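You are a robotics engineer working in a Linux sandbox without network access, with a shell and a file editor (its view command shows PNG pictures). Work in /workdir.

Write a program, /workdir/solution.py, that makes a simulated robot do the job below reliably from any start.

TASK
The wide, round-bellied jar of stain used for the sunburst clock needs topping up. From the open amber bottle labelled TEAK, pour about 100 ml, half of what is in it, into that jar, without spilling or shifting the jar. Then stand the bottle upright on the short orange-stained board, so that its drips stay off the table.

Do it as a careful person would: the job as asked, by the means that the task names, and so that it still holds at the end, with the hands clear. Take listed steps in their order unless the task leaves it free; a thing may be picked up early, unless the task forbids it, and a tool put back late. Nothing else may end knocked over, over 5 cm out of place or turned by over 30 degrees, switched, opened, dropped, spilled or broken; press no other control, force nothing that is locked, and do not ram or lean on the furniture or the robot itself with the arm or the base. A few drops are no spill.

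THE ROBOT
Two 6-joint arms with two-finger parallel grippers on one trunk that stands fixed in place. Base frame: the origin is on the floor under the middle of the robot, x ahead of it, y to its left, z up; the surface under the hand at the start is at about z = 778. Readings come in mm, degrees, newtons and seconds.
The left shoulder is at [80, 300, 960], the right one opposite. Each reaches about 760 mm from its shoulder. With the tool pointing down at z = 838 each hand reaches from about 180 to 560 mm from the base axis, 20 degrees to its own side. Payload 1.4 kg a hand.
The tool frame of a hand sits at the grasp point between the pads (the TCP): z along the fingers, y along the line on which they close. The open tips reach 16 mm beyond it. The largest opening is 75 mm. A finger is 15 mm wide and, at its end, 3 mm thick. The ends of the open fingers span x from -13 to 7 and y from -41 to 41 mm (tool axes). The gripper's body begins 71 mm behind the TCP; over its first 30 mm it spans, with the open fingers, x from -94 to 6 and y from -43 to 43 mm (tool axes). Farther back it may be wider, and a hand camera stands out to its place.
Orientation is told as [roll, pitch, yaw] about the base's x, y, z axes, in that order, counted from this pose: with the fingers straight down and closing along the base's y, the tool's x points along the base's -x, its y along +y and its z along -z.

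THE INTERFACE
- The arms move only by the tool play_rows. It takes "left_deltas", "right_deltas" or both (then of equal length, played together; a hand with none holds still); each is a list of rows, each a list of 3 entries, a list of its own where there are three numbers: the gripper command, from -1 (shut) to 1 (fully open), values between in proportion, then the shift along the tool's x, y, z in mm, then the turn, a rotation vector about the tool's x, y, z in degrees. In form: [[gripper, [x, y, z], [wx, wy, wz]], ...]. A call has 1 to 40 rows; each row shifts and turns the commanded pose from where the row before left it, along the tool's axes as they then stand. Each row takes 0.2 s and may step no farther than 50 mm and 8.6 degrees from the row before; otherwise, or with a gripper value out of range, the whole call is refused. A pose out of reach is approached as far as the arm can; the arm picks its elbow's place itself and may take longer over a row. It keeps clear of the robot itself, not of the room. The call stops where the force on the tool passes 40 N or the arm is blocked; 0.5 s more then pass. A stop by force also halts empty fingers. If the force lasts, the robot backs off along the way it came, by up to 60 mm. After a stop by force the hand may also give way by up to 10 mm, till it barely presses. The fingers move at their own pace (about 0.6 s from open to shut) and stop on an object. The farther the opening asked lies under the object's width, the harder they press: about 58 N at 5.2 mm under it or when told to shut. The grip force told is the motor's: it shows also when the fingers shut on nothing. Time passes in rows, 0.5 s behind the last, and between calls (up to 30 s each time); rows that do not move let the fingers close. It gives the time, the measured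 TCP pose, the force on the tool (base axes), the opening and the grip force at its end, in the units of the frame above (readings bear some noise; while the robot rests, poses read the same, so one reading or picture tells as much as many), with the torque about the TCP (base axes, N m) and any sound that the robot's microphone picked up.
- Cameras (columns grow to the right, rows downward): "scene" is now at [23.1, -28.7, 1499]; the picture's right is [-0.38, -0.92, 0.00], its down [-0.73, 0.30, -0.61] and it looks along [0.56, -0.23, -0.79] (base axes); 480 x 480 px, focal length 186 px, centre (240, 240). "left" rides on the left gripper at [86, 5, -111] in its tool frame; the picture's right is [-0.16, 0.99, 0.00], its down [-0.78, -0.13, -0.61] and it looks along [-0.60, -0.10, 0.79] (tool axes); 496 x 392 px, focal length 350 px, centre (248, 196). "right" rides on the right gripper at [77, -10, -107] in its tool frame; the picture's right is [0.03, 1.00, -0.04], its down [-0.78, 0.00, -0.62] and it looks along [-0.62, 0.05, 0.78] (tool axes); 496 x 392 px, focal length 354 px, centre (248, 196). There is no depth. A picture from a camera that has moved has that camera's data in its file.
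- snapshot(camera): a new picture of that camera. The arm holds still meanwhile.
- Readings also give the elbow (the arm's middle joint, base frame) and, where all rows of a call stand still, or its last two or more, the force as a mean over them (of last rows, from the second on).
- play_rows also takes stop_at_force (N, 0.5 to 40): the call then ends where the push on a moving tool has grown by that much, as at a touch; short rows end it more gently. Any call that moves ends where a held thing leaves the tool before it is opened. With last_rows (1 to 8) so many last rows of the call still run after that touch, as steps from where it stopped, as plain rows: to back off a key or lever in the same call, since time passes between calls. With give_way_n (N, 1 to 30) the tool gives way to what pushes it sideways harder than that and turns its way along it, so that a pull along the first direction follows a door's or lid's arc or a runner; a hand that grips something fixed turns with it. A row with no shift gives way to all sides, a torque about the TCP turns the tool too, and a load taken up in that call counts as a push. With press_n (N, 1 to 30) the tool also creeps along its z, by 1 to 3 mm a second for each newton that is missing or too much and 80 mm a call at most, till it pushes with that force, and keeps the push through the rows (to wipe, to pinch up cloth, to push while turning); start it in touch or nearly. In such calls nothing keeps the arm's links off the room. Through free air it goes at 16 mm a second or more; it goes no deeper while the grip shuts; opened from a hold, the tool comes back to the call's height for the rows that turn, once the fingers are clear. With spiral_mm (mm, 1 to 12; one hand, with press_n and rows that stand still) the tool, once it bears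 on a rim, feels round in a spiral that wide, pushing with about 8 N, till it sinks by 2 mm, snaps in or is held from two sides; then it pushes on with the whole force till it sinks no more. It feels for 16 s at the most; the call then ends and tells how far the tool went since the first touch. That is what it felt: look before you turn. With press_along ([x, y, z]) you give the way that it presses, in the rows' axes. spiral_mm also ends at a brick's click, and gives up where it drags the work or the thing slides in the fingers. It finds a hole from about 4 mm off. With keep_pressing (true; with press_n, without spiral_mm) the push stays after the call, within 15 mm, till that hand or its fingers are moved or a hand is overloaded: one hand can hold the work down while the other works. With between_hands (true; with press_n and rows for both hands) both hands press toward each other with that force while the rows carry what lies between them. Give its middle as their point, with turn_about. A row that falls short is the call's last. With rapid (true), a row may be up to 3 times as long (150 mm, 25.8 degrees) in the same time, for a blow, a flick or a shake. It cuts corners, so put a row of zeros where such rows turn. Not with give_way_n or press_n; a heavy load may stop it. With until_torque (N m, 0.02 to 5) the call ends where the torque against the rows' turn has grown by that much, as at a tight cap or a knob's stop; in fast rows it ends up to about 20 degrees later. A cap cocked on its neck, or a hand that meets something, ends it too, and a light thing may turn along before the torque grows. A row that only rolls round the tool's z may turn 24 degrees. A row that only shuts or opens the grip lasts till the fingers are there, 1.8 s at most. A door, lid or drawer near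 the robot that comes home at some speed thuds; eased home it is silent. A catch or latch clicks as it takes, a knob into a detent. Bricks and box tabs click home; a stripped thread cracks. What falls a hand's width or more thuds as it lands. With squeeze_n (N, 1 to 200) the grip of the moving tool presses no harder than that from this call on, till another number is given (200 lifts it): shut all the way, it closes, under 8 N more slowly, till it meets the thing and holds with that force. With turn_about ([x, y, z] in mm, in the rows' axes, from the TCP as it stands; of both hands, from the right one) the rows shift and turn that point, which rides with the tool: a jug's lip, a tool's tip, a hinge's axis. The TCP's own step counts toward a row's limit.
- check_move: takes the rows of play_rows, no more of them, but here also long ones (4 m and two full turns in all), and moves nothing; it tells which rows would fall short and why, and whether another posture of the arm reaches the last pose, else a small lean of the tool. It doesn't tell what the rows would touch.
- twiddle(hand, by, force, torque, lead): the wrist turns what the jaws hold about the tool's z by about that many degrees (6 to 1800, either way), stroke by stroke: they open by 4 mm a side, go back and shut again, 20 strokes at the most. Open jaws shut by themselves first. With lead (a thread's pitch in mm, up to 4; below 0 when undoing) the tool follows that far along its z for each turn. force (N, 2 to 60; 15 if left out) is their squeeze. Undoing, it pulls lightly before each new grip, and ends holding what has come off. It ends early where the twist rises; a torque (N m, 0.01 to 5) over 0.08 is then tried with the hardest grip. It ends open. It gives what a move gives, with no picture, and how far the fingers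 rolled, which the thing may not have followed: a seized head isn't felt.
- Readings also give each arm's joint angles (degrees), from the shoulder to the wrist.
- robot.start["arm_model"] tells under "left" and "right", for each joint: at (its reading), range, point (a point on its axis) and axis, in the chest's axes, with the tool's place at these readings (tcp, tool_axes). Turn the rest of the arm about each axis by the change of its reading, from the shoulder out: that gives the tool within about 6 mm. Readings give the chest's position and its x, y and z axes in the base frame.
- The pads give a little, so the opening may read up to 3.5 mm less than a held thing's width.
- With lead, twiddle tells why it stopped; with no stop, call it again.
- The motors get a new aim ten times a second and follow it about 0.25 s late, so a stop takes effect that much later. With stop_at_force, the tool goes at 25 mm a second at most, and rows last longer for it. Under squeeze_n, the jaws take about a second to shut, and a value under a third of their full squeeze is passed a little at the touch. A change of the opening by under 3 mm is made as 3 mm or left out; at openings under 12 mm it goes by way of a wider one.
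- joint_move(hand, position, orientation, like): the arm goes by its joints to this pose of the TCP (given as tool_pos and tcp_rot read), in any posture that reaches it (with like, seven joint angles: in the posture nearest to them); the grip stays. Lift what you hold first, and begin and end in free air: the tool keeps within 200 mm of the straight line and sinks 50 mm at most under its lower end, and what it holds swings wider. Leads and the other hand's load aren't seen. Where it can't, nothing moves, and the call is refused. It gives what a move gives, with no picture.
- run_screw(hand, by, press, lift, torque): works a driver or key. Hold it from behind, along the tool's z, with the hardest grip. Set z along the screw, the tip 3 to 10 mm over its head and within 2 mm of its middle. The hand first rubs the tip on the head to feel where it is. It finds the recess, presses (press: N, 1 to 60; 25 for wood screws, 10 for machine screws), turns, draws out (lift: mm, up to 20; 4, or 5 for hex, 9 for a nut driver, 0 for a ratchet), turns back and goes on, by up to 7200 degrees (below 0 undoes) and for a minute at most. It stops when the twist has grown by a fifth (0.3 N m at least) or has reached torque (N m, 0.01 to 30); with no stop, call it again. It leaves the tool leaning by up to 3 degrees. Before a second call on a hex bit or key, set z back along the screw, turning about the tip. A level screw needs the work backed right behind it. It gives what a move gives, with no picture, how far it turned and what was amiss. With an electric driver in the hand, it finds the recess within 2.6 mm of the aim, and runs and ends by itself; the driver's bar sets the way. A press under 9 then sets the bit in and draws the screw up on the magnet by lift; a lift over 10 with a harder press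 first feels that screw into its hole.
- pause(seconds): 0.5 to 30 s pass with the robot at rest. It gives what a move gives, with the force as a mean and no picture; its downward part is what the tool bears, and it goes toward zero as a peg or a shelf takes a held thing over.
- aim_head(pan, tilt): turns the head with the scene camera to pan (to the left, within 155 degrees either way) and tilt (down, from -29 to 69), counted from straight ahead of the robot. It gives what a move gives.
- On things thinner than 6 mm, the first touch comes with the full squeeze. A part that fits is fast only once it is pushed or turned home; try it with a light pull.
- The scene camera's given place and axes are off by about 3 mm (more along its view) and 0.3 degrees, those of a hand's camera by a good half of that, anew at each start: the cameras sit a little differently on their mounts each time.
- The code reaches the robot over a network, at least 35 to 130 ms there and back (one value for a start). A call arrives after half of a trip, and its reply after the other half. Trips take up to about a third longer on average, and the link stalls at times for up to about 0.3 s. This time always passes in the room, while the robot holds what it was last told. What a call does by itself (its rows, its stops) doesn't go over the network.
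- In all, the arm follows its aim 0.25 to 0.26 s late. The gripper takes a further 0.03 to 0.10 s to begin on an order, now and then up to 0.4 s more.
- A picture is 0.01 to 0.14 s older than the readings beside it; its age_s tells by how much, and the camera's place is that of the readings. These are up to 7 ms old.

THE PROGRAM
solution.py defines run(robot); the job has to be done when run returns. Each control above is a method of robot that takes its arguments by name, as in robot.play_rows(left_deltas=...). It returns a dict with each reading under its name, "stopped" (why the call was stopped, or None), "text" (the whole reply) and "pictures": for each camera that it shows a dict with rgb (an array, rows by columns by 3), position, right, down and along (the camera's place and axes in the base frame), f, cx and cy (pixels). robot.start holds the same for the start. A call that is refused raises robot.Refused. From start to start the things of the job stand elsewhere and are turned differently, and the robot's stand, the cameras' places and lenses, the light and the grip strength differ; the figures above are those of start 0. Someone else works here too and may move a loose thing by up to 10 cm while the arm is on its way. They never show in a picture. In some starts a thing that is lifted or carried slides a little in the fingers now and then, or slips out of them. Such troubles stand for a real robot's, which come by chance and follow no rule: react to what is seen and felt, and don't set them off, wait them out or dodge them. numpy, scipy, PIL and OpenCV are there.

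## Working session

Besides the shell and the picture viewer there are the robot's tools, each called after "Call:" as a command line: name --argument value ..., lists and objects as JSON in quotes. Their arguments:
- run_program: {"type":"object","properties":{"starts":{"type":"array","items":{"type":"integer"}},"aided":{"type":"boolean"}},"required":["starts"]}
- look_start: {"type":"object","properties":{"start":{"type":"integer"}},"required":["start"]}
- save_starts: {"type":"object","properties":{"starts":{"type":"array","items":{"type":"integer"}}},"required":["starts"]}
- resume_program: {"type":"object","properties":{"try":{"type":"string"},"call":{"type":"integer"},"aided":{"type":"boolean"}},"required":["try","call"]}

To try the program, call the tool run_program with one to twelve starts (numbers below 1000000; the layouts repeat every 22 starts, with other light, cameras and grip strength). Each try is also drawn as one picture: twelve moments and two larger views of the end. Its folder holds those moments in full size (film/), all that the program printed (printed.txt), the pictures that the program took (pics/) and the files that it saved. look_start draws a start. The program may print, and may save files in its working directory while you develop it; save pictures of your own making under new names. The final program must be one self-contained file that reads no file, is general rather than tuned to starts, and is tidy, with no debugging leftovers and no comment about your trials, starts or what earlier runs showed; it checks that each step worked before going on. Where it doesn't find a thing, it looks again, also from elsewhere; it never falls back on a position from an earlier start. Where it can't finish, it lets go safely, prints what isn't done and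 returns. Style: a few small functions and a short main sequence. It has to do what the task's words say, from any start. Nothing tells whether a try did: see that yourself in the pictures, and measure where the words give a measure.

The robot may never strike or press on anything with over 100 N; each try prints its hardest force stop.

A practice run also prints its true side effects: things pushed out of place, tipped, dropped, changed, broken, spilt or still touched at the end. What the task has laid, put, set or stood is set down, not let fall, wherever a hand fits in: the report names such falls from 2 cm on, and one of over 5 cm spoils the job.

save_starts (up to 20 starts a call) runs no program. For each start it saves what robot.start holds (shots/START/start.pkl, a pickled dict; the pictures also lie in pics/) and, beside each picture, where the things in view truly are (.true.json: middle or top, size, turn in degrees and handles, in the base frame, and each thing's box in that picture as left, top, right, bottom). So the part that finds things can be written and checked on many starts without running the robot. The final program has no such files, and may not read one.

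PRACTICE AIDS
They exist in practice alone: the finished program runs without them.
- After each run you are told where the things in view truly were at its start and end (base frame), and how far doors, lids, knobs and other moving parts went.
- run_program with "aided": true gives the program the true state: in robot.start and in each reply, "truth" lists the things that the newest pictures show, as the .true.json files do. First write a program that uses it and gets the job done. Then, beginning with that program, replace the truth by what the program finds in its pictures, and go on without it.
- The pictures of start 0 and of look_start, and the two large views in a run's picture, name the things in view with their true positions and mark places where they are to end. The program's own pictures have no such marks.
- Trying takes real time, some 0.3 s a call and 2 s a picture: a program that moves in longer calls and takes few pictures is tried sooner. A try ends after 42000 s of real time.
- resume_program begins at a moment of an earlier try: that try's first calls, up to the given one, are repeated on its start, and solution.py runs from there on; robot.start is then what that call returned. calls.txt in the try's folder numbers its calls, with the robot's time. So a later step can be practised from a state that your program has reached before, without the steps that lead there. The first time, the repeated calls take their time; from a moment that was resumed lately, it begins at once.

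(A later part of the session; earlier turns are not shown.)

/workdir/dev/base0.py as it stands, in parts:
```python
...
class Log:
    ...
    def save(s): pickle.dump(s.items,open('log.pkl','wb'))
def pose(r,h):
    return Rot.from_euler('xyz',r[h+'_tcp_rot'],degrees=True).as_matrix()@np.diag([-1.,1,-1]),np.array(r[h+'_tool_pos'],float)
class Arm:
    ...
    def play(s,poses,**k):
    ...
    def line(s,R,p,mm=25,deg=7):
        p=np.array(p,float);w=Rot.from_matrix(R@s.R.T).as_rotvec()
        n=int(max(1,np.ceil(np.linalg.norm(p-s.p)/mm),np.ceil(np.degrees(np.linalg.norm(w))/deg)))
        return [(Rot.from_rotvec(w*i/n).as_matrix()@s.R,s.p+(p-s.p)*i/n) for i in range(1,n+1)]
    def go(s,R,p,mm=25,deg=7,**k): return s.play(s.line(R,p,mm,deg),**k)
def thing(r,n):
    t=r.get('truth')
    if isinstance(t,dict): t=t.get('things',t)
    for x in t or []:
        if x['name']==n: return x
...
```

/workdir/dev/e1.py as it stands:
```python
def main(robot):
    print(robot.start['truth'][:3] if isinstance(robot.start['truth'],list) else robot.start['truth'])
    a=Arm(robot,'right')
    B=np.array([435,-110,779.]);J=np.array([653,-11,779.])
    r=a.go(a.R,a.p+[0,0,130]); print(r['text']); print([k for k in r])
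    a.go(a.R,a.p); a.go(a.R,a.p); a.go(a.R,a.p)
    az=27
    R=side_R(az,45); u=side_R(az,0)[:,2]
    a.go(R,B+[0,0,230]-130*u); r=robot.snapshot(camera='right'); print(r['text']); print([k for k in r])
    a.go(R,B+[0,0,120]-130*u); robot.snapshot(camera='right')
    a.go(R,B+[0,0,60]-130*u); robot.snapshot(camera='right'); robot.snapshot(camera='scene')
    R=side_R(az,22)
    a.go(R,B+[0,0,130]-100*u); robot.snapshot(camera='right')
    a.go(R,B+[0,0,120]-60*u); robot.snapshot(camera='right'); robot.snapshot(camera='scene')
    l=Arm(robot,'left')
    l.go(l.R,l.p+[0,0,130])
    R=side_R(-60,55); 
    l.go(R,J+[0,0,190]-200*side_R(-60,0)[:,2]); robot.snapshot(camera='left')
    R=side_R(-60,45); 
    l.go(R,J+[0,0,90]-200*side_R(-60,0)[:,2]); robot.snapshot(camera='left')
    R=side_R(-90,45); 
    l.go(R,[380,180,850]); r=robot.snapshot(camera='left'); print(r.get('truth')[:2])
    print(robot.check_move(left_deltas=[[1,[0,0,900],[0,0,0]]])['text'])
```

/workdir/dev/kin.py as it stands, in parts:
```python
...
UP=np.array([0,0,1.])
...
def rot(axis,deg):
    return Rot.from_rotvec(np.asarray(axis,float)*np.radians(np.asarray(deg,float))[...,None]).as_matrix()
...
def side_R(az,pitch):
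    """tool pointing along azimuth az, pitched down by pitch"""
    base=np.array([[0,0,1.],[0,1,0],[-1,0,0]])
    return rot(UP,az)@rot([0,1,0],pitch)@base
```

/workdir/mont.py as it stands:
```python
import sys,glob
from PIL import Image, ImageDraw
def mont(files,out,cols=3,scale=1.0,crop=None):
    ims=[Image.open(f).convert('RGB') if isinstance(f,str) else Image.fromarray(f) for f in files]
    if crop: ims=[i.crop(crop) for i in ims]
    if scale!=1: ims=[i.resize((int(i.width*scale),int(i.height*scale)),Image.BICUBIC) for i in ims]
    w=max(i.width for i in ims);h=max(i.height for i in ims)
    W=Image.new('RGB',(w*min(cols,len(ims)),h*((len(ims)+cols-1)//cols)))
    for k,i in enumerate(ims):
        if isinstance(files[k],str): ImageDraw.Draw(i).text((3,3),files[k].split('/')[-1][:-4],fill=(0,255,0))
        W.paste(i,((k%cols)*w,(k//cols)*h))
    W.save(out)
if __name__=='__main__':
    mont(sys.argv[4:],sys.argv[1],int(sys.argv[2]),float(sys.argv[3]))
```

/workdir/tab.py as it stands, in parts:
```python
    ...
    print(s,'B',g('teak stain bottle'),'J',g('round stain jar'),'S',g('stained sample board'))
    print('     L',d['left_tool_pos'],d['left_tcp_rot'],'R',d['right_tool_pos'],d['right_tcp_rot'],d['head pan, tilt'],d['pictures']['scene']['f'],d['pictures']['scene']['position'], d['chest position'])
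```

View /workdir/v/a.png

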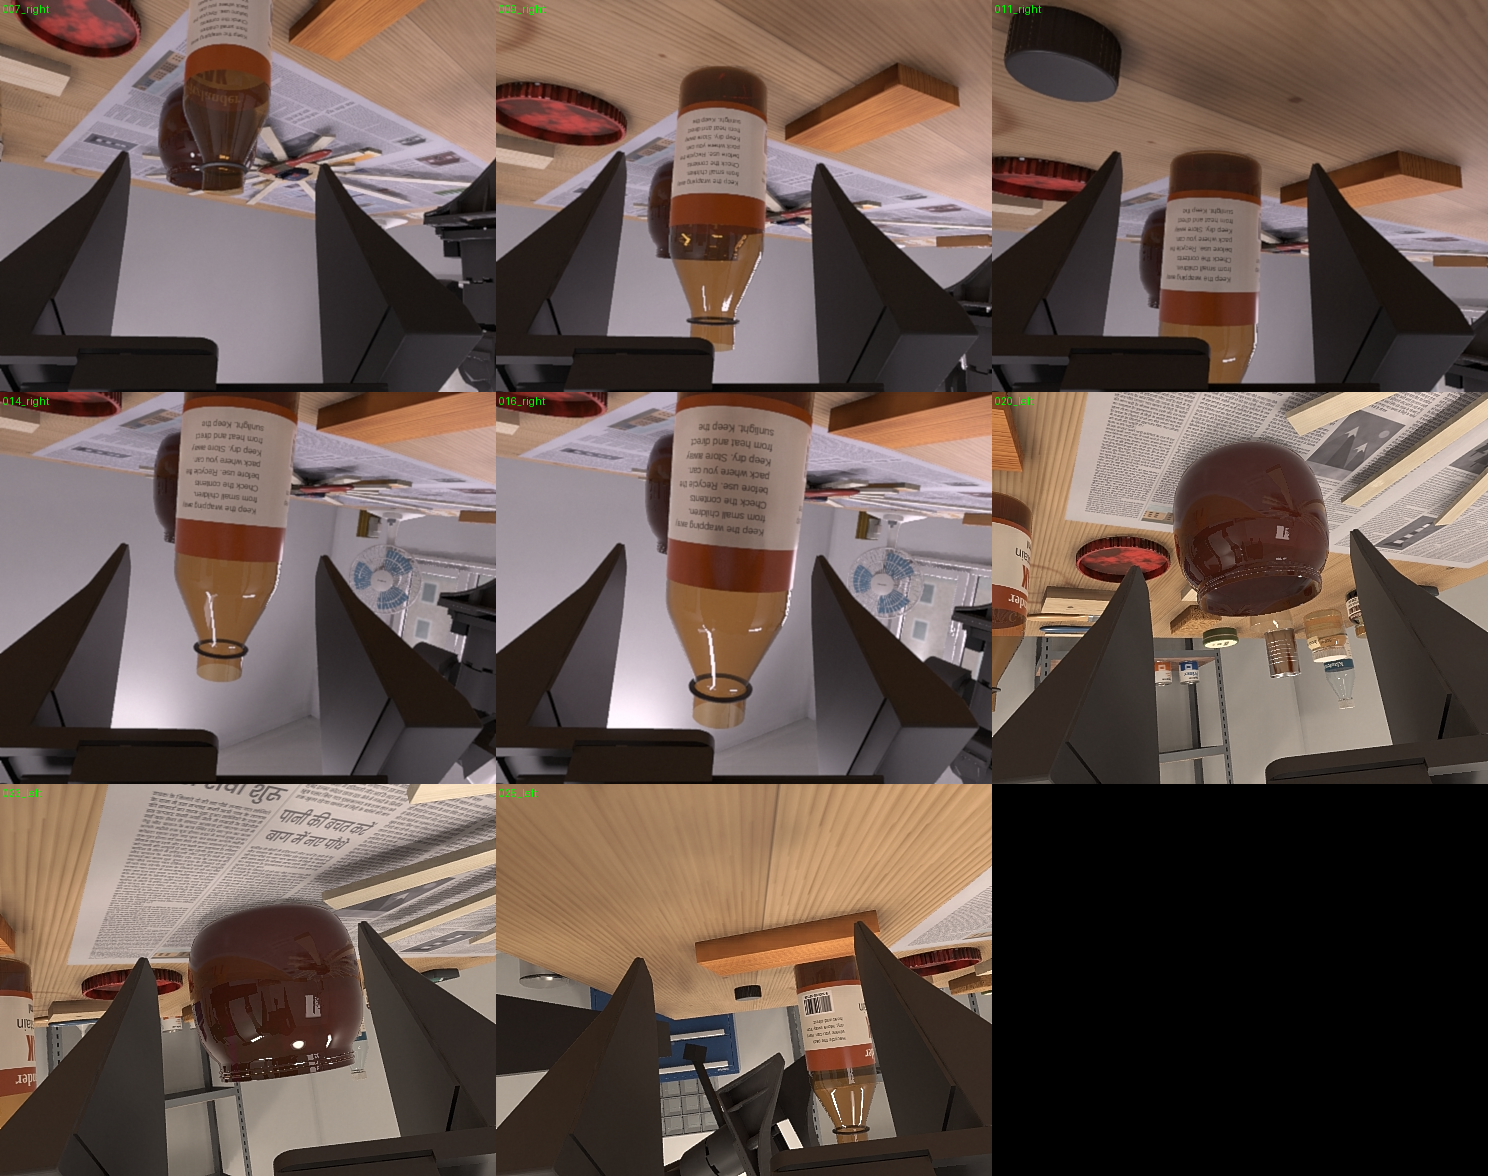

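View /workdir/runs/003_start2/film.png

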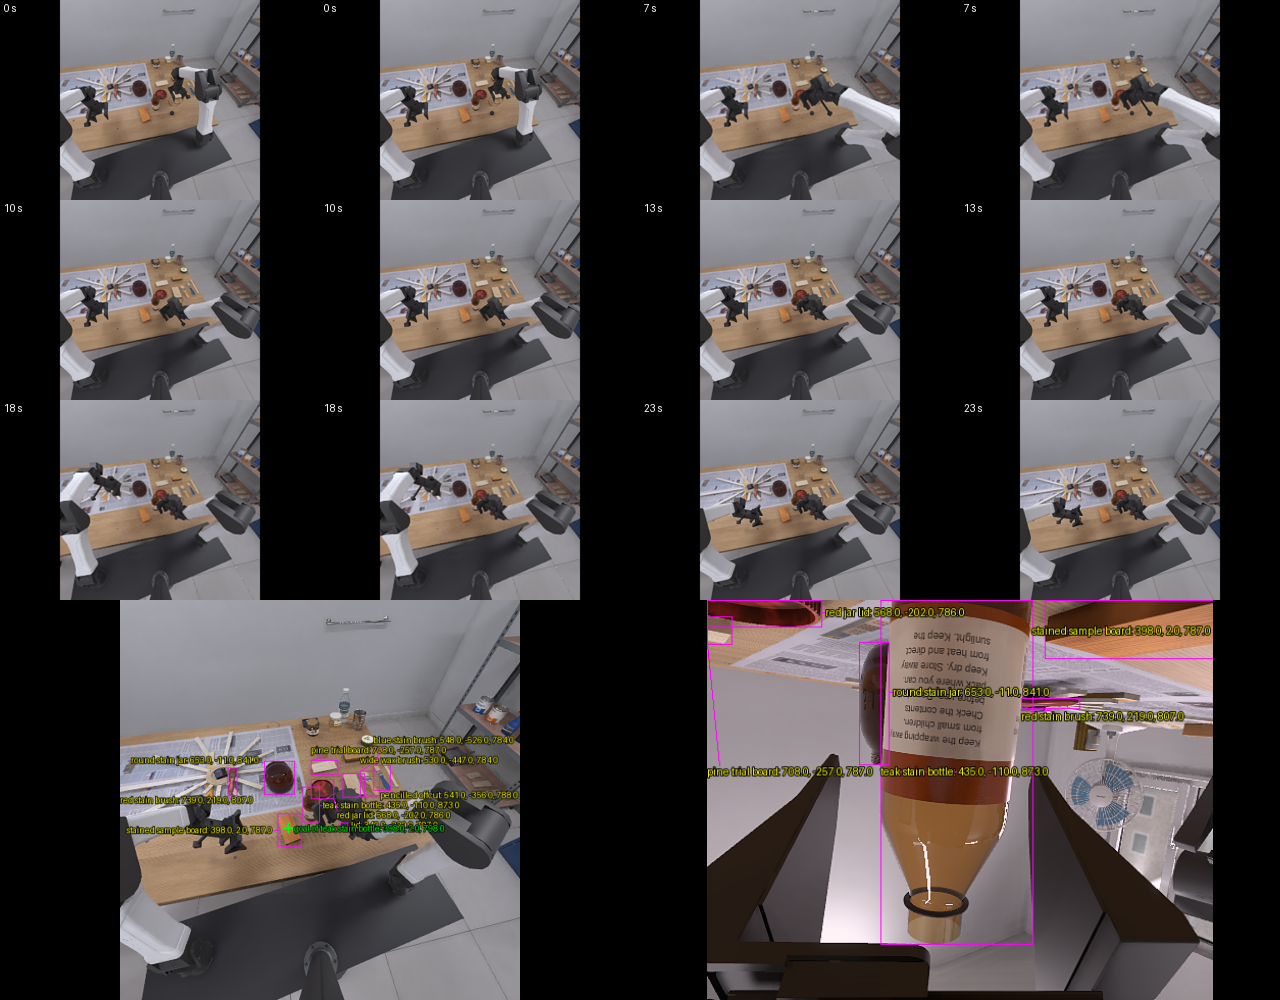

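```bash
cd /workdir && python3 - <<'E'
from PIL import Image, ImageDraw
def cr(f,box,s):
    im=Image.open('runs/003_start2/pics/'+f).convert('RGB').crop(box); im=im.resize((im.width*s,im.height*s),Image.BICUBIC)
    d=ImageDraw.Draw(im)
    for x in range((box[0]+19)//20*20,box[2],20): d.line([((x-box[0])*s,0),((x-box[0])*s,8)],fill=(0,255,0)); d.text(((x-box[0])*s+2,8),str(x),fill=(0,255,0))
    for y in range((box[1]+19)//20*20,box[3],20): d.line([(0,(y-box[1])*s),(8,(y-box[1])*s)],fill=(0,255,0)); d.text((10,(y-box[1])*s-4),str(y),fill=(0,255,0))
    return im
ims=[cr('009_right.png',(150,55,290,360),3),cr('016_right.png',(155,40,325,345),3),cr('020_left.png',(170,40,350,235),3)]
W=Image.new('RGB',(sum(i.width for i in ims),915));x=0
for i in ims: W.paste(i,(x,0));x+=i.width
W.save('v/a.png')
E
```

```text
(no output)
```

View /workdir/v/a.png

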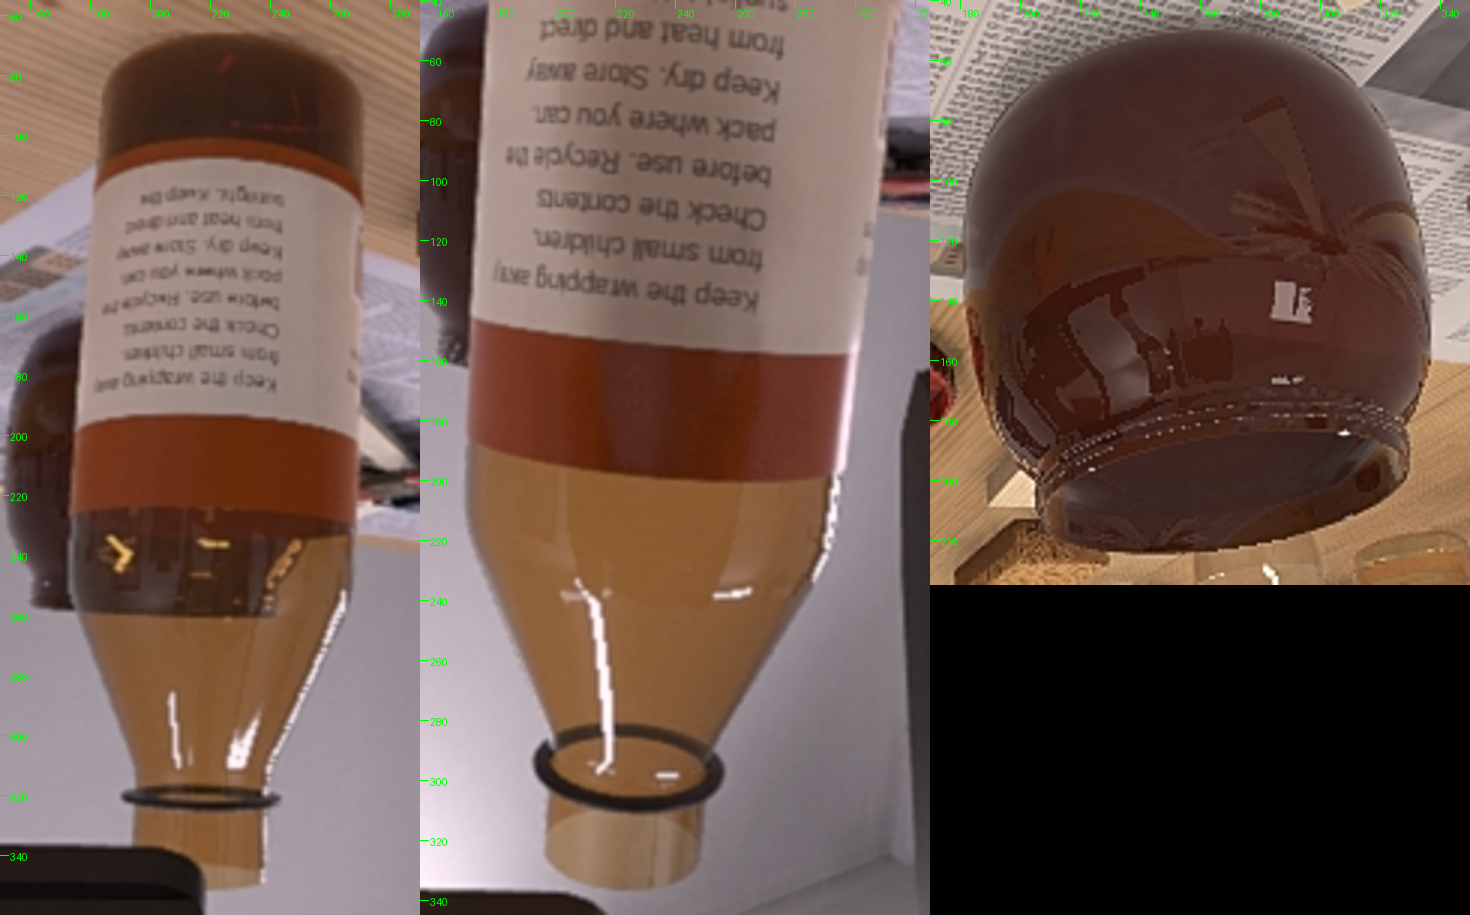

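```bash
cd /workdir/dev && cat > vis0.py <<'E'
import cv2
from scipy.optimize import least_squares
from scipy.ndimage import map_coordinates, gaussian_filter1d
def unit(v): return v/np.linalg.norm(v,axis=-1,keepdims=True)
def project(c,P):
    d=P-c['position']; z=d@c['along']
    return np.stack([c['cx']+c['f']*(d@c['right'])/z,c['cy']+c['f']*(d@c['down'])/z],-1)-0.5
def frame(c,foot,axis):
    d=c['position']-foot; cz=d@axis; e=d-cz*axis; D=np.linalg.norm(e); e=e/D
    return e,np.cross(axis,e),D,cz
def flank(c,foot,axis,z,r,dr,side):
    e,n,D,cz=frame(c,foot,axis)
    ct=np.clip((r-dr*(z-cz))/D,-1,1); st=side*np.sqrt(1-ct**2)
    rad=ct[:,None]*e+st[:,None]*n
    return foot+z[:,None]*axis+r[:,None]*rad, (axis+dr[:,None]*rad)*side
def arc(c,foot,axis,z,r,t):
    e,n,D,cz=frame(c,foot,axis); t=np.radians(t)[:,None]
    return foot+z*axis+r*(np.cos(t)*e+np.sin(t)*n), -np.sin(t)*e+np.cos(t)*n
def sample(img,uv):
    s=uv.shape[:-1]; u=uv.reshape(-1,s[-1],2).astype(np.float32)
    o=cv2.remap(img,u[...,0],u[...,1],cv2.INTER_LINEAR,borderMode=cv2.BORDER_REPLICATE)
    return o.reshape(s+img.shape[2:])
def normals(c,P,T):
    uv=project(c,P); t=unit(project(c,P+0.01*T)-uv); return uv,np.stack([t[:,1],-t[:,0]],-1)
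E
cat > shape.py <<'E'
from kin import *
exec(open('vis0.py').read())
import pickle
np.set_printoptions(precision=2,suppress=True,linewidth=200)
L=pickle.load(open('../runs/003_start2/log.pkl','rb'))
pics=[r['pictures']['right'] for n,k,r in L if n=='snapshot' and 'right' in r['pictures']]
# shape: z0,z1,z2,z3 (label), cone r at 140, r at 160, neck r, ring z, ring R, ring tube
sh0=np.array([24,28,85,105,28,19,15,170,16.5,1.5])
def model(c,p,sh):
    foot=p[:3];axis=unit(np.array([p[3],p[4],100.]));o=[]
    for s in (1,-1):
        z=np.linspace(26,104,20);o.append(flank(c,foot,axis,z,0*z+33.2,0*z,s))
        z=np.linspace(140,160,8);k=(sh[5]-sh[4])/20;o.append(flank(c,foot,axis,z,sh[4]+k*(z-140),0*z+k,s))
        z=np.linspace(178,186,4);o.append(flank(c,foot,axis,z,0*z+sh[6],0*z,s))
    for z in sh[:4]: o.append(arc(c,foot,axis,z,33.2,np.linspace(-60,60,15)))
    o.append(arc(c,foot,axis,188,sh[6],np.linspace(-60,60,10)))
    P=np.vstack([a for a,b in o]);T=np.vstack([b for a,b in o]);uv,n=normals(c,P,T)
    P,T=arc(c,foot,axis,sh[7],sh[8],np.linspace(-90,90,15));u2,n2=normals(c,P,T)
    k=c['f']*sh[9]/((P-c['position'])@c['along'])
    cen=project(c,foot+sh[7]*axis);sg=np.sign(((u2-cen)*n2).sum(1))
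    return np.vstack([uv,u2+n2*(k*sg)[:,None],(u2-n2*(k*sg)[:,None])[4:-4]]),np.vstack([n,n2,n2[4:-4]])
clicks={1:((217,320.5),(217,193),(223,107.5)),3:((221,257),(231,131),(240,14)),4:((225,296),(234,155),(245,8))}
poses={}
for i,cl in clicks.items():
    c=pics[i]
    def res(p):
        foot=p[:3];axis=unit(np.array([p[3],p[4],100.]));e=frame(c,foot,axis)[0]
        return np.r_[(project(c,np.array([foot+170*axis,foot+85*axis+33*e,foot+28*axis+33*e]))-np.array(cl)).ravel(),0.3*(p-[435,-110,779,0,0])]
    poses[i]=least_squares(res,[435,-110,779,0,0.]).x
x=np.r_[sh0,np.concatenate(list(poses.values()))]
for rng in [7,5,4,3,2,2,1.5,1.5]:
    tg=[]
    for j,i in enumerate(poses):
        c=pics[i];uv,n=model(c,x[10+5*j:15+5*j],x[:10]);img=c['rgb'].astype(np.float32)
        d=np.arange(-rng,rng+.01,.1)
        g=np.linalg.norm(sample(img,uv[:,None]+n[:,None]*(d[:,None]+.7))-sample(img,uv[:,None]+n[:,None]*(d[:,None]-.7)),axis=-1)
        g=gaussian_filter1d(g,3,axis=1)
        tg.append((uv+n*d[g.argmax(1)][:,None],n,(uv[:,1]>2)&(uv[:,1]<338)&(g.max(1)>8)))
    def res(x):
        return np.concatenate([((model(pics[i],x[10+5*j:15+5*j],x[:10])[0]-tg[j][0])*tg[j][1]).sum(1)*tg[j][2] for j,i in enumerate(poses)])
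    x=least_squares(res,x,loss='cauchy',f_scale=rng/4).x
print(x[:10],np.median(abs(res(x))));print(x[10:].reshape(-1,5))
ims=[]
for j,i in enumerate(poses):
    c=pics[i];p=x[10+5*j:15+5*j];foot=p[:3];axis=unit(np.array([p[3],p[4],100.]))
    # unrolled silhouette view
    z=np.arange(-5,195,.25);r=np.arange(-40,40,.25)
    e,n,D,cz=frame(c,foot,axis)
    P=foot+z[::-1,None,None]*axis+(r*r/D)[None,:,None]*e+(r*np.sqrt(1-(r/D)**2))[None,:,None]*n
    im=sample(c['rgb'],project(c,P)).copy()
    for zz in range(0,195,10): y=int((194.75-zz)*4);cv2.line(im,(0,y),(30,y),(0,255,0));cv2.putText(im,str(zz),(0,y-2),0,.35,(0,255,0))
    ims.append(im)
cv2.imwrite('../v/a.png',np.hstack(ims)[...,::-1])
E
python3 shape.py
```

```text
[ 29.59  34.4   91.09 110.56  26.31  17.22  14.54 171.61  17.51   0.01] 0.11147765325091889
[[ 438.37 -102.7   798.17   -4.32   -3.6 ]
 [ 435.04 -102.11  801.2    -4.52   -4.95]
 [ 434.52 -100.3   798.22   -4.71   -4.96]]
```

View /workdir/v/a.png

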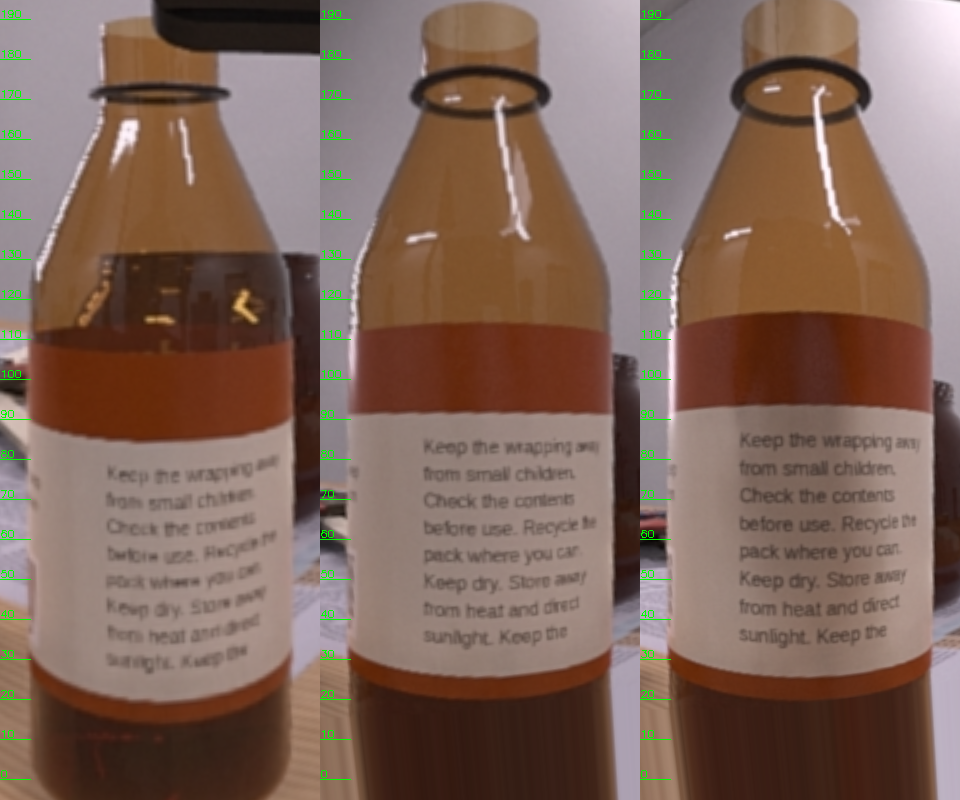

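```bash
cd /workdir/dev && cat > vis1.py <<'E'
def bottle_edges(c,foot,axis):
    o=[]
    for s in (1,-1):
        z=np.linspace(10,118,28);o.append(flank(c,foot,axis,z,0*z+33.2,0*z,s))
        z=np.linspace(138,162,10);o.append(flank(c,foot,axis,z,26.3-.455*(z-140),0*z-.455,s))
        z=np.linspace(178,186,4);o.append(flank(c,foot,axis,z,0*z+14.5,0*z,s))
    for z in (34.4,91.1,110.6): o.append(arc(c,foot,axis,z,33.2,np.linspace(-62,62,18)))
    o.append(arc(c,foot,axis,188,14.5,np.linspace(-60,60,8)))
    return np.vstack([a for a,b in o]),np.vstack([b for a,b in o])
def edge_maps(c,sigma):
    img=cv2.GaussianBlur(np.sqrt(c['rgb'].astype(np.float32)),(0,0),sigma)
    gx=cv2.Sobel(img,-1,1,0)*sigma/8;gy=cv2.Sobel(img,-1,0,1)*sigma/8
    xx,xy,yy=(gx*gx).sum(-1),(gx*gy).sum(-1),(gy*gy).sum(-1)
    return np.dstack([xx-yy,2*xy])/(xx+yy+0.25**2)[...,None]
def search(c,edges,foot,axis,reach=40):
    M=edge_maps(c,2.5);pad=200;h,w=M.shape[:2];M=np.pad(M,((pad,pad),(pad,pad),(0,0)))
    mid=foot+90*axis;ray=unit(mid-c['position']);dist=(mid-c['position'])@c['along'];best=(-9,)
    k=min(int(reach*c['f']/dist),pad//2-1)
    for sc in np.arange(.85,1.16,.03):
        for tw in (-5,-2.5,0,2.5,5):
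            a=rot(ray,tw)@axis;m=c['position']+(mid-c['position'])*sc
            uv,n=normals(c,*edges(c,m-90*a,a));S=0
            for (u,v),(nx,ny) in zip(np.round(uv).astype(int),n):
                if -pad//2<u<w+pad//2 and -pad//2<v<h+pad//2: S=S+M[pad+v-k:pad+v+k+1:2,pad+u-k:pad+u+k+1:2]@np.float32([nx*nx-ny*ny,2*nx*ny])
            i,j=np.unravel_index(S.argmax(),S.shape)
            if S.max()>best[0]: best=(S.max(),m-90*a+((2*j-k)*c['right']+(2*i-k)*c['down'])*dist*sc/c['f'],a)
    return best[1],best[2],best[0]/len(uv)
def refine(c,edges,foot,axis,ranges=(7,5,4,3,2,1.5)):
    img=np.sqrt(c['rgb'].astype(np.float32));h,w=img.shape[:2]
    for rng in ranges:
        P,T=edges(c,foot,axis);uv,n=normals(c,P,T);d=np.arange(-rng,rng+.01,.1)
        g=np.linalg.norm(sample(img,uv[:,None]+n[:,None]*(d[:,None]+.7))-sample(img,uv[:,None]+n[:,None]*(d[:,None]-.7)),axis=-1)
        g=gaussian_filter1d(g,3,axis=1);tg=uv+n*d[g.argmax(1)][:,None]
        ok=(uv[:,1]>2)&(uv[:,1]<h-2)&(uv[:,0]>2)&(uv[:,0]<w-2)&(g.max(1)>.4)
        e,b=frame(c,foot,axis)[:2]
        def at(x): return foot+x[:3],unit(axis+(x[3]*e+x[4]*b)/100)
        def res(x): return ((project(c,edges(c,*at(x))[0])-tg)*n).sum(1)[ok]
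        s=least_squares(res,np.zeros(5),loss='cauchy',f_scale=rng/4,diff_step=None);foot,axis=at(s.x)
    return foot,axis,(abs(s.fun)<.6).sum()/len(uv)
E
cat > e2.py <<'E'
def see(robot,a,foot,axis,wide=True):
    c=robot.snapshot(camera=a.h)['pictures'][a.h];s=0
    if wide: foot,axis,s=search(c,bottle_edges,foot,axis)
    foot,axis,q=refine(c,bottle_edges,foot,axis)
    print('seen',foot.round(1),axis.round(3),round(s,2),round(q,2)); return foot,axis
def align(a,b):
    v=np.cross(a,b);return Rot.from_rotvec(v/(np.linalg.norm(v)+1e-12)*np.arctan2(np.linalg.norm(v),a@b)).as_matrix()
def main(robot):
    a=Arm(robot,'right')
    B=np.array(thing(robot.start,'teak stain bottle')['centre'])-[0,0,94];J=np.array(thing(robot.start,'round stain jar')['centre'])-[0,0,62]
    a.go(side_R(0,70),a.p+[0,0,130])
    az=27;R=side_R(az,20);u=side_R(az,0)[:,2];H=100
    a.go(R,B+[0,0,220]-100*u)
    a.go(R,B+[0,0,150]-100*u)
    foot,axis=see(robot,a,B,UP)
    for back in (60,40,15,-6):
        Rg=align(UP,axis)@R
        err=pose(a.last,a.h)[1]-a.p
        a.go(Rg,foot+H*axis-back*Rg[:,2]-err*(back<50),mm=10)
        foot,axis=see(robot,a,foot,axis)
    a.g=-1.;a.play([(a.R,a.p)]*3);print(a.last['text'])
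    foot,axis=see(robot,a,foot,axis)
    a.go(a.R,a.p+[0,0,70],mm=10)
    foot,axis=see(robot,a,foot+[0,0,70],axis)
    Rm,pm=pose(a.last,a.h);lip=Rm.T@(foot+188*axis-pm);print('lip',lip,Rm.T@axis)
    print(thing(robot.snapshot(camera='scene'),'teak stain bottle'))
    az=15;R=side_R(az,20);u=side_R(az,0)[:,2];left=np.cross(UP,u)
    off=np.array([0,5,20])
    def P(t):
        Rt=rot(u,-t)@R;k=np.clip((75-t)/75,0,1)
        return Rt,J+off+[0,0,122+55+120*k]-left*(20+60*k)-Rt@lip
    a.go(*P(0),mm=15)
    t0=0
    for t in [30,50,60,66,70,74,76,78,80,82,84,86,88,90]:
        a.play([P(x) for x in np.linspace(t0,t,int(np.ceil((t-t0)/3))+1)[1:]]);t0=t
        robot.snapshot(camera='right')
        if t>70:
            r=robot.pause(seconds=3);robot.snapshot(camera='right')
            print([ (k,r[k]) for k in r if k not in robot.start and 'allow' not in k],[ (k,a.last[k]) for k in a.last if k not in robot.start and 'allow' not in k])
        if t in (60,86): robot.snapshot(camera='scene')
        print(t,thing(a.last,'teak stain bottle'))
    a.play([P(x) for x in np.linspace(t0,70,6)[1:]]);robot.snapshot(camera='right')
E
cat kin.py base0.py vis0.py vis1.py e2.py > ../solution.py
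```

```text
(no output)
```

Call:
run_program --starts '[2]' --aided true

```text
start 2: the program ran to its end; ended at 78 s after 68 calls; force stops 0; side effects: stain jar tipped; teak bottle tipped; spilled 313 ml or g; spilled 20 ml, which were soaked up; stain jar was pushed out of place; teak bottle is still touched; picture: runs/004_start2/film.png
truly, at the start (base frame, mm): teak stain bottle middle [435.0, -110.0, 873.0], turned 85.0 degrees; round stain jar middle [653.0, -11.0, 841.0], turned -97.0 degrees; stained sample board middle [398.0, 2.0, 787.0], turned 6.0 degrees; lid middle [340.0, -229.0, 787.0], turned -61.0 degrees; pencilled offcut middle [541.0, -356.0, 788.0], turned -8.0 degrees; red jar lid middle [568.0, -202.0, 786.0], turned -137.0 degrees; wide wax brush middle [530.0, -447.0, 784.0], turned 0.0 degrees; blue stain brush middle [548.0, -526.0, 784.0], turned -5.0 degrees; pine trial board middle [708.0, -257.0, 787.0], turned -92.0 degrees; stirring stick middle [567.0, -581.0, 781.0], turned -7.0 degrees; red stain brush middle [739.0, 219.0, 807.0], turned -7.0 degrees; sanding block middle [733.0, -442.0, 794.0], turned -95.0 degrees; mixing cup middle [813.0, -287.0, 815.0], turned -152.0 degrees; stained batten middle [829.0, 335.0, 784.0], turned -97.0 degrees
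truly, at the end (base frame, mm): teak stain bottle middle [674.0, -150.0, 905.0], turned 47.0 degrees; stained sample board middle [398.0, 2.0, 787.0], turned 6.0 degrees; pine trial board middle [708.0, -257.0, 787.0], turned -92.0 degrees; red jar lid middle [568.0, -202.0, 786.0], turned -137.0 degrees; mixing cup middle [813.0, -287.0, 815.0], turned -152.0 degrees; upper newspaper sheet middle [849.0, 131.0, 780.0], its own corners [[536.0, 429.0, 780.0], [498.0, -120.0, 780.0], [1161.0, -167.0, 780.0], [1199.0, 382.0, 781.0]], 100% lying open; red stain brush middle [716.0, 235.0, 804.0], turned -21.0 degrees; sanding block middle [733.0, -442.0, 794.0], turned -95.0 degrees; lid middle [340.0, -229.0, 787.0], turned -61.0 degrees; wide wax brush middle [530.0, -447.0, 784.0], turned 0.0 degrees; lid middle [1027.0, -288.0, 858.0], turned -95.0 degrees; walnut stain jar middle [1027.0, -288.0, 821.0], turned -95.0 degrees; blue stain brush middle [548.0, -526.0, 784.0], turned -5.0 degrees; stained batten middle [831.0, 346.0, 784.0], turned -94.0 degrees
 F [-7.1, -5.1, 3.4] w 59.8 None []
[('left_mean force', [0.18, 0.06, 0.14]), ('right_mean force', [-3.12, -2.08, 1.42])] []
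78 {'name': 'teak stain bottle', 'centre': [679.0, -151.0, 934.0], 'size': [66.0, 66.0, 188.0], 'yaw': 38.0, 'tilt': 78, 'foot_top_z': [871.0, 997.0]}
t 47.6 right cmd [ 669.1 -119.3  959.3] err [ 0.1 -1.4 -2.6] [1.  0.8 0.1] F [-1.1, -1.1, 0.5] w 59.8 None []
[('left_mean force', [0.15, -0.08, -0.13]), ('right_mean force', [-0.82, -0.74, 1.03])] []
80 {'name': 'teak stain bottle', 'centre': [680.0, -151.0, 939.0], 'size': [66.0, 66.0, 188.0], 'yaw': 35.0, 'tilt': 81, 'foot_top_z': [879.0, 999.0]}
t 52.5 right cmd [ 669.2 -119.8  962.5] err [-0.3  0.  -3.7] [1.2 1.1 0.2] F [-2.4, -2.0, 2.3] w 59.8 None []
[('left_mean force', [0.26, 0.01, 0.04]), ('right_mean force', [-2.42, -1.57, 1.19])] []
82 {'name': 'teak stain bottle', 'centre': [680.0, -150.0, 942.0], 'size': [66.0, 66.0, 188.0], 'yaw': 32.0, 'tilt': 82, 'foot_top_z': [885.0, 999.0]}
t 57.3 right cmd [ 669.3 -120.2  965.8] err [ 0.2 -1.2 -2.7] [0.9 0.7 0.1] F [-4.2, -1.5, -0.8] w 59.8 None []
[('left_mean force', [0.1, 0.04, -0.07]), ('right_mean force', [-2.16, -1.24, 0.84])] []
84 {'name': 'teak stain bottle', 'centre': [681.0, -149.0, 947.0], 'size': [66.0, 66.0, 188.0], 'yaw': 28.0, 'tilt': 85, 'foot_top_z': [894.0, 1000.0]}
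t 62.1 right cmd [ 669.4 -120.5  969.1] err [ 0.1  0.1 -3.2] [1.2 0.9 0.3] F [1.1, 1.4, -1.1] w 59.8 None []
[('left_mean force', [0.18, 0.01, 0.09]), ('right_mean force', [-1.11, -0.71, 0.94])] []
86 {'name': 'teak stain bottle', 'centre': [681.0, -149.0, 950.0], 'size': [66.0, 66.0, 188.0], 'yaw': 26.0, 'tilt': 86, 'foot_top_z': [900.0, 1001.0]}
t 67.3 right cmd [ 669.4 -120.7  972.5] err [-0.2 -0.4 -3.3] [0.7 0.9 0. ] F [-0.3, -0.9, 2.0] w 59.8 None []
[('left_mean force', [0.06, -0.26, 0.06]), ('right_mean force', [-1.04, -0.57, 0.39])] []
88 {'name': 'teak stain bottle', 'centre': [681.0, -150.0, 955.0], 'size': [66.0, 66.0, 188.0], 'yaw': 21.0, 'tilt': 89, 'foot_top_z': [909.0, 1002.0]}
t 72.2 right cmd [ 669.4 -120.8  975.8] err [-0.5 -0.8 -5.3] [ 0.2  1.2 -0.2] F [2.1, 0.6, 1.4] w 59.8 None []
[('left_mean force', [0.3, -0.11, -0.06]), ('right_mean force', [-0.03, -0.26, 0.51])] []
90 {'name': 'teak stain bottle', 'centre': [681.0, -151.0, 958.0], 'size': [66.0, 66.0, 188.0], 'yaw': 17.0, 'tilt': 91, 'foot_top_z': [911.0, 1004.0]}
t 77.9 right cmd [ 669.  -119.   951.3] err [ -3.   -2.3 -23.2] [-0.9  2.5 -0.5] F [2.6, 1.4, -4.9] w 59.7 None []
```

```bash
cd /workdir && grep -v -e '^left' -e '^chest' -e '^head' -e 'mean force' runs/004_start2/printed.txt | cut -c1-170 | head -48; python3 mont.py v/a.png 5 0.6 $(ls runs/004_start2/pics/*.png | grep -v 000_ | head -20)
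```

```text
t 1.8 right cmd [ 399.3 -299.1 1014.4] err [-0.8 -0.1 -5.1] [-0.2  0.8  0. ] F [-3.2, 1.2, -3.9] w 75.0 None []
t 4.3 right cmd [ 345.9 -155.4  999. ] err [ 0.7 -0.8  0.8] [ 0.3  0.7 -0.4] F [2.1, 2.8, 3.9] w 75.0 None []
t 5.5 right cmd [ 345.9 -155.4  929. ] err [1.8 0.9 2.4] [ 0.5  0.  -0.3] F [-1.7, 1.7, 4.4] w 75.0 None []
seen [ 435.8 -101.7  801.5] [-0.042 -0.048  0.998] 0.58 0.61
t 7.6 right cmd [ 380.5 -133.   918.5] err [-2.1 -2.4 -3.3] [-0.4  0.5 -0.2] F [-3.8, -2.1, 1.4] w 75.0 None []
seen [433.6 -98.9 799.2] [-0.044 -0.052  0.998] 0.62 0.61
t 9.3 right cmd [ 397.2 -119.3  913.5] err [-2.1 -2.  -2.4] [-0.6  0.6 -0. ] F [-2.8, -2.5, 1.4] w 75.0 None []
seen [433.7 -98.  797.8] [-0.047 -0.053  0.997] 0.6 0.62
t 11.1 right cmd [ 418.2 -108.   904.1] err [-2.7 -2.9 -3. ] [-0.4  0.3  0.1] F [-3.0, -1.4, 2.2] w 75.0 None []
seen [433.1 -97.3 796.5] [-0.048 -0.054  0.997] 0.56 0.55
t 12.7 right cmd [436.2 -97.1 897.5] err [-2.6 -3.6 -1.7] [-0.4  0.4  0.2] F [-2.8, -2.0, 2.2] w 75.0 None []
seen [432.4 -96.4 795.1] [-0.048 -0.057  0.997] 0.47 0.43
t 14.8 right cmd [436.2 -97.1 897.5] err [-2.2 -2.8 -1.5] [-0.4  0.3  0.1] F [-2.5, -1.5, 1.9] w 60.5 None []
t: 14.8
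right_tool_pos: [434.0, -99.9, 896.0]
right_tcp_rot: [4.3, -73.4, 23.0]
right_ft_force: [-2.5, -1.5, 1.9]
right_ft_torque: [-0.13, 0.12, 0.02]
right_width: 60.5
right_grip_force: 53.8
right_joint angles: [28.3, 11.0, 0.0, 150.2, -54.6, 90.7, 1.5]
right_elbow: [121.9, -267.0, 1218.8]
right joints allow a turn about the tool's z of: [110.0, -120.0]
seen [438.7 -92.4 797.7] [-0.054 -0.066  0.996] 0.5 0.34
t 17.8 right cmd [436.2 -97.1 967.5] err [ -7.5  -5.5 -21.8] [-2.   3.5  0.1] F [0.4, -0.5, -4.8] w 59.8 None []
seen [438.9 -84.6 853.3] [ 0.019 -0.073  0.997] 0.36 0.21
lip [-94.10818298  -0.21922049 -19.53586908] [-0.9316064  -0.05071202 -0.35991362]
{'name': 'teak stain bottle', 'centre': [423.0, -115.0, 904.0], 'size': [66.0, 66.0, 188.0], 'yaw': 84.0, 'tilt': 0, 'foot_top_z': [810.0, 998.0]}
t 22.4 right cmd [ 660.3  -86.6 1000.9] err [ -9.7  -3.7 -19.6] [-1.9  3.2 -0.1] F [-12.2, -4.4, -3.7] w 59.8 None []
t 25.2 right cmd [ 666.4 -109.4  965.5] err [ -4.7  -2.4 -12.7] [-0.3  2.9  0.2] F [5.4, 2.7, -0.7] w 59.8 None []
30 {'name': 'teak stain bottle', 'centre': [660.0, -134.0, 916.0], 'size': [66.0, 66.0, 188.0], 'yaw': 71.0, 'tilt': 31, 'foot_top_z': [813.0, 1019.0]}
t 27.5 right cmd [ 668.8 -118.5  954.7] err [ -3.4  -1.5 -11.9] [0.3 2.7 0.4] F [3.1, 2.0, 0.1] w 59.8 None []
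50 {'name': 'teak stain bottle', 'centre': [669.0, -148.0, 912.0], 'size': [66.0, 66.0, 188.0], 'yaw': 65.0, 'tilt': 50, 'foot_top_z': [818.0, 1006.0]}
t 29.1 right cmd [ 669.2 -119.9  952.3] err [ -3.4  -1.6 -12.7] [0.2 2.8 0.1] F [-2.3, -2.2, -0.2] w 59.8 None []
60 {'name': 'teak stain bottle', 'centre': [672.0, -151.0, 913.0], 'size': [66.0, 66.0, 188.0], 'yaw': 59.0, 'tilt': 61, 'foot_top_z': [828.0, 998.0]}
t 30.5 right cmd [ 669.1 -119.7  951.5] err [ -1.7  -1.2 -13. ] [0.  2.5 0.3] F [0.3, -0.8, 0.7] w 59.8 None []
66 {'name': 'teak stain bottle', 'centre': [675.0, -151.0, 914.0], 'size': [66.0, 66.0, 188.0], 'yaw': 53.0, 'tilt': 67, 'foot_top_z': [836.0, 992.0]}
t 31.7 right cmd [ 669.  -119.   951.3] err [ -1.7  -1.3 -10.1] [0.7 2.3 0.1] F [-1.8, -1.0, 1.2] w 59.8 None []
70 {'name': 'teak stain bottle', 'centre': [676.0, -151.0, 919.0], 'size': [66.0, 66.0, 188.0], 'yaw': 49.0, 'tilt': 70, 'foot_top_z': [845.0, 992.0]}
t 32.9 right cmd [ 668.7 -117.9  951.2] err [-0.9 -2.  -3.6] [ 1.   1.  -0.2] F [-2.9, -2.3, 1.7] w 59.8 None []
74 {'name': 'teak stain bottle', 'centre': [678.0, -151.0, 928.0], 'size': [66.0, 66.0, 188.0], 'yaw': 43.0, 'tilt': 75, 'foot_top_z': [859.0, 996.0]}
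t 37.8 right cmd [ 668.7 -118.   952.8] err [ 0. -2. -2.] [ 1.1  0.8 -0. ] F [-5.6, -2.7, 1.0] w 59.8 None []
76 {'name': 'teak stain bottle', 'centre': [679.0, -151.0, 931.0], 'size': [66.0, 66.0, 188.0], 'yaw': 40.0, 'tilt': 76, 'foot_top_z': [866.0, 997.0]}
t 42.6 right cmd [ 668.9 -118.7  956. ] err [-0.4 -1.7 -3.1] [1.1 1.1 0.1] F [-7.1, -5.1, 3.4] w 59.8 None []
78 {'name': 'teak stain bottle', 'centre': [679.0, -151.0, 934.0], 'size': [66.0, 66.0, 188.0], 'yaw': 38.0, 'tilt': 78, 'foot_top_z': [871.0, 997.0]}
t 47.6 right cmd [ 669.1 -119.3  959.3] err [ 0.1 -1.4 -2.6] [1.  0.8 0.1] F [-1.1, -1.1, 0.5] w 59.8 None []
80 {'name': 'teak stain bottle', 'centre': [680.0, -151.0, 939.0], 'size': [66.0, 66.0, 188.0], 'yaw': 35.0, 'tilt': 81, 'foot_top_z': [879.0, 999.0]}
t 52.5 right cmd [ 669.2 -119.8  962.5] err [-0.3  0.  -3.7] [1.2 1.1 0.2] F [-2.4, -2.0, 2.3] w 59.8 None []
```

View /workdir/v/a.png

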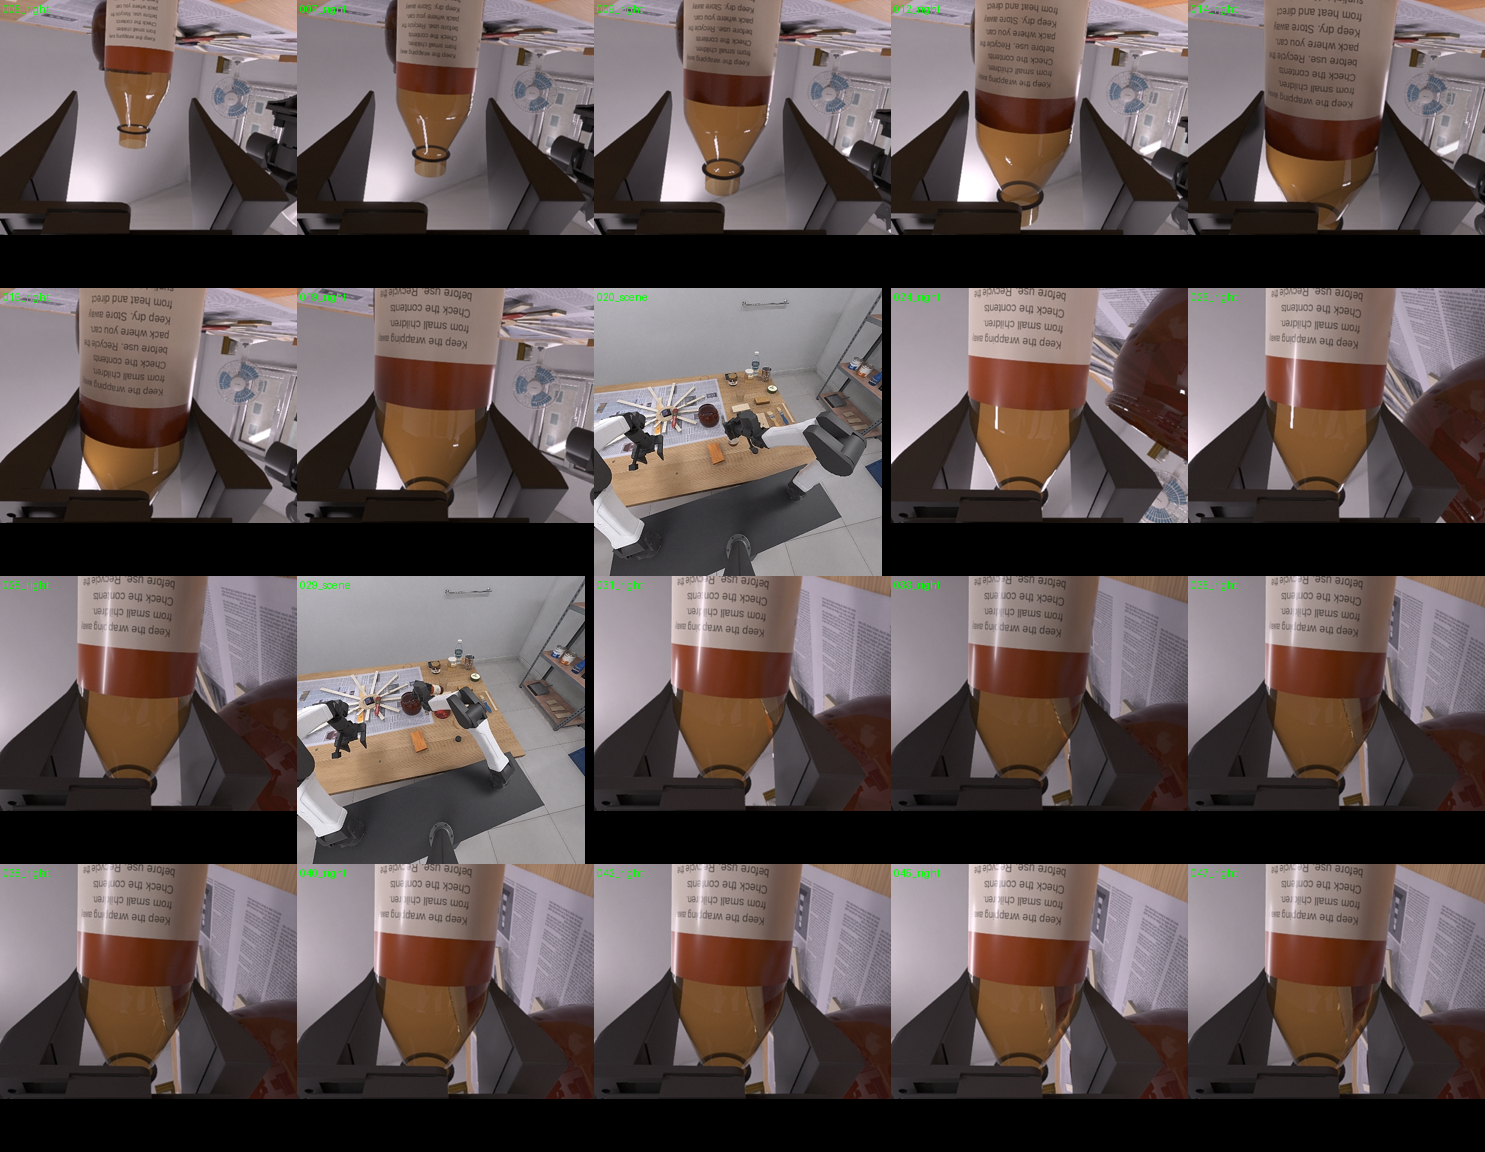

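```bash
cd /workdir && ls runs/004_start2/film; python3 -c "
from mont import *
f=sorted(glob.glob('runs/004_start2/film/*.png'))
print(Image.open(f[0]).size)
mont(f[2:],'v/a.png',5,2,crop=(130,140,280,290))
f=sorted(glob.glob('runs/004_start2/pics/*right.png'))
mont(f[-9:-1:2]+f[-2:],'v/b.png',3,1)
"
```

```text
00_0s.png
01_6s.png
02_18s.png
03_18s.png
04_25s.png
05_37s.png
06_43s.png
07_56s.png
08_62s.png
09_66s.png
10_78s.png
11_78s.png
(640, 400)
```

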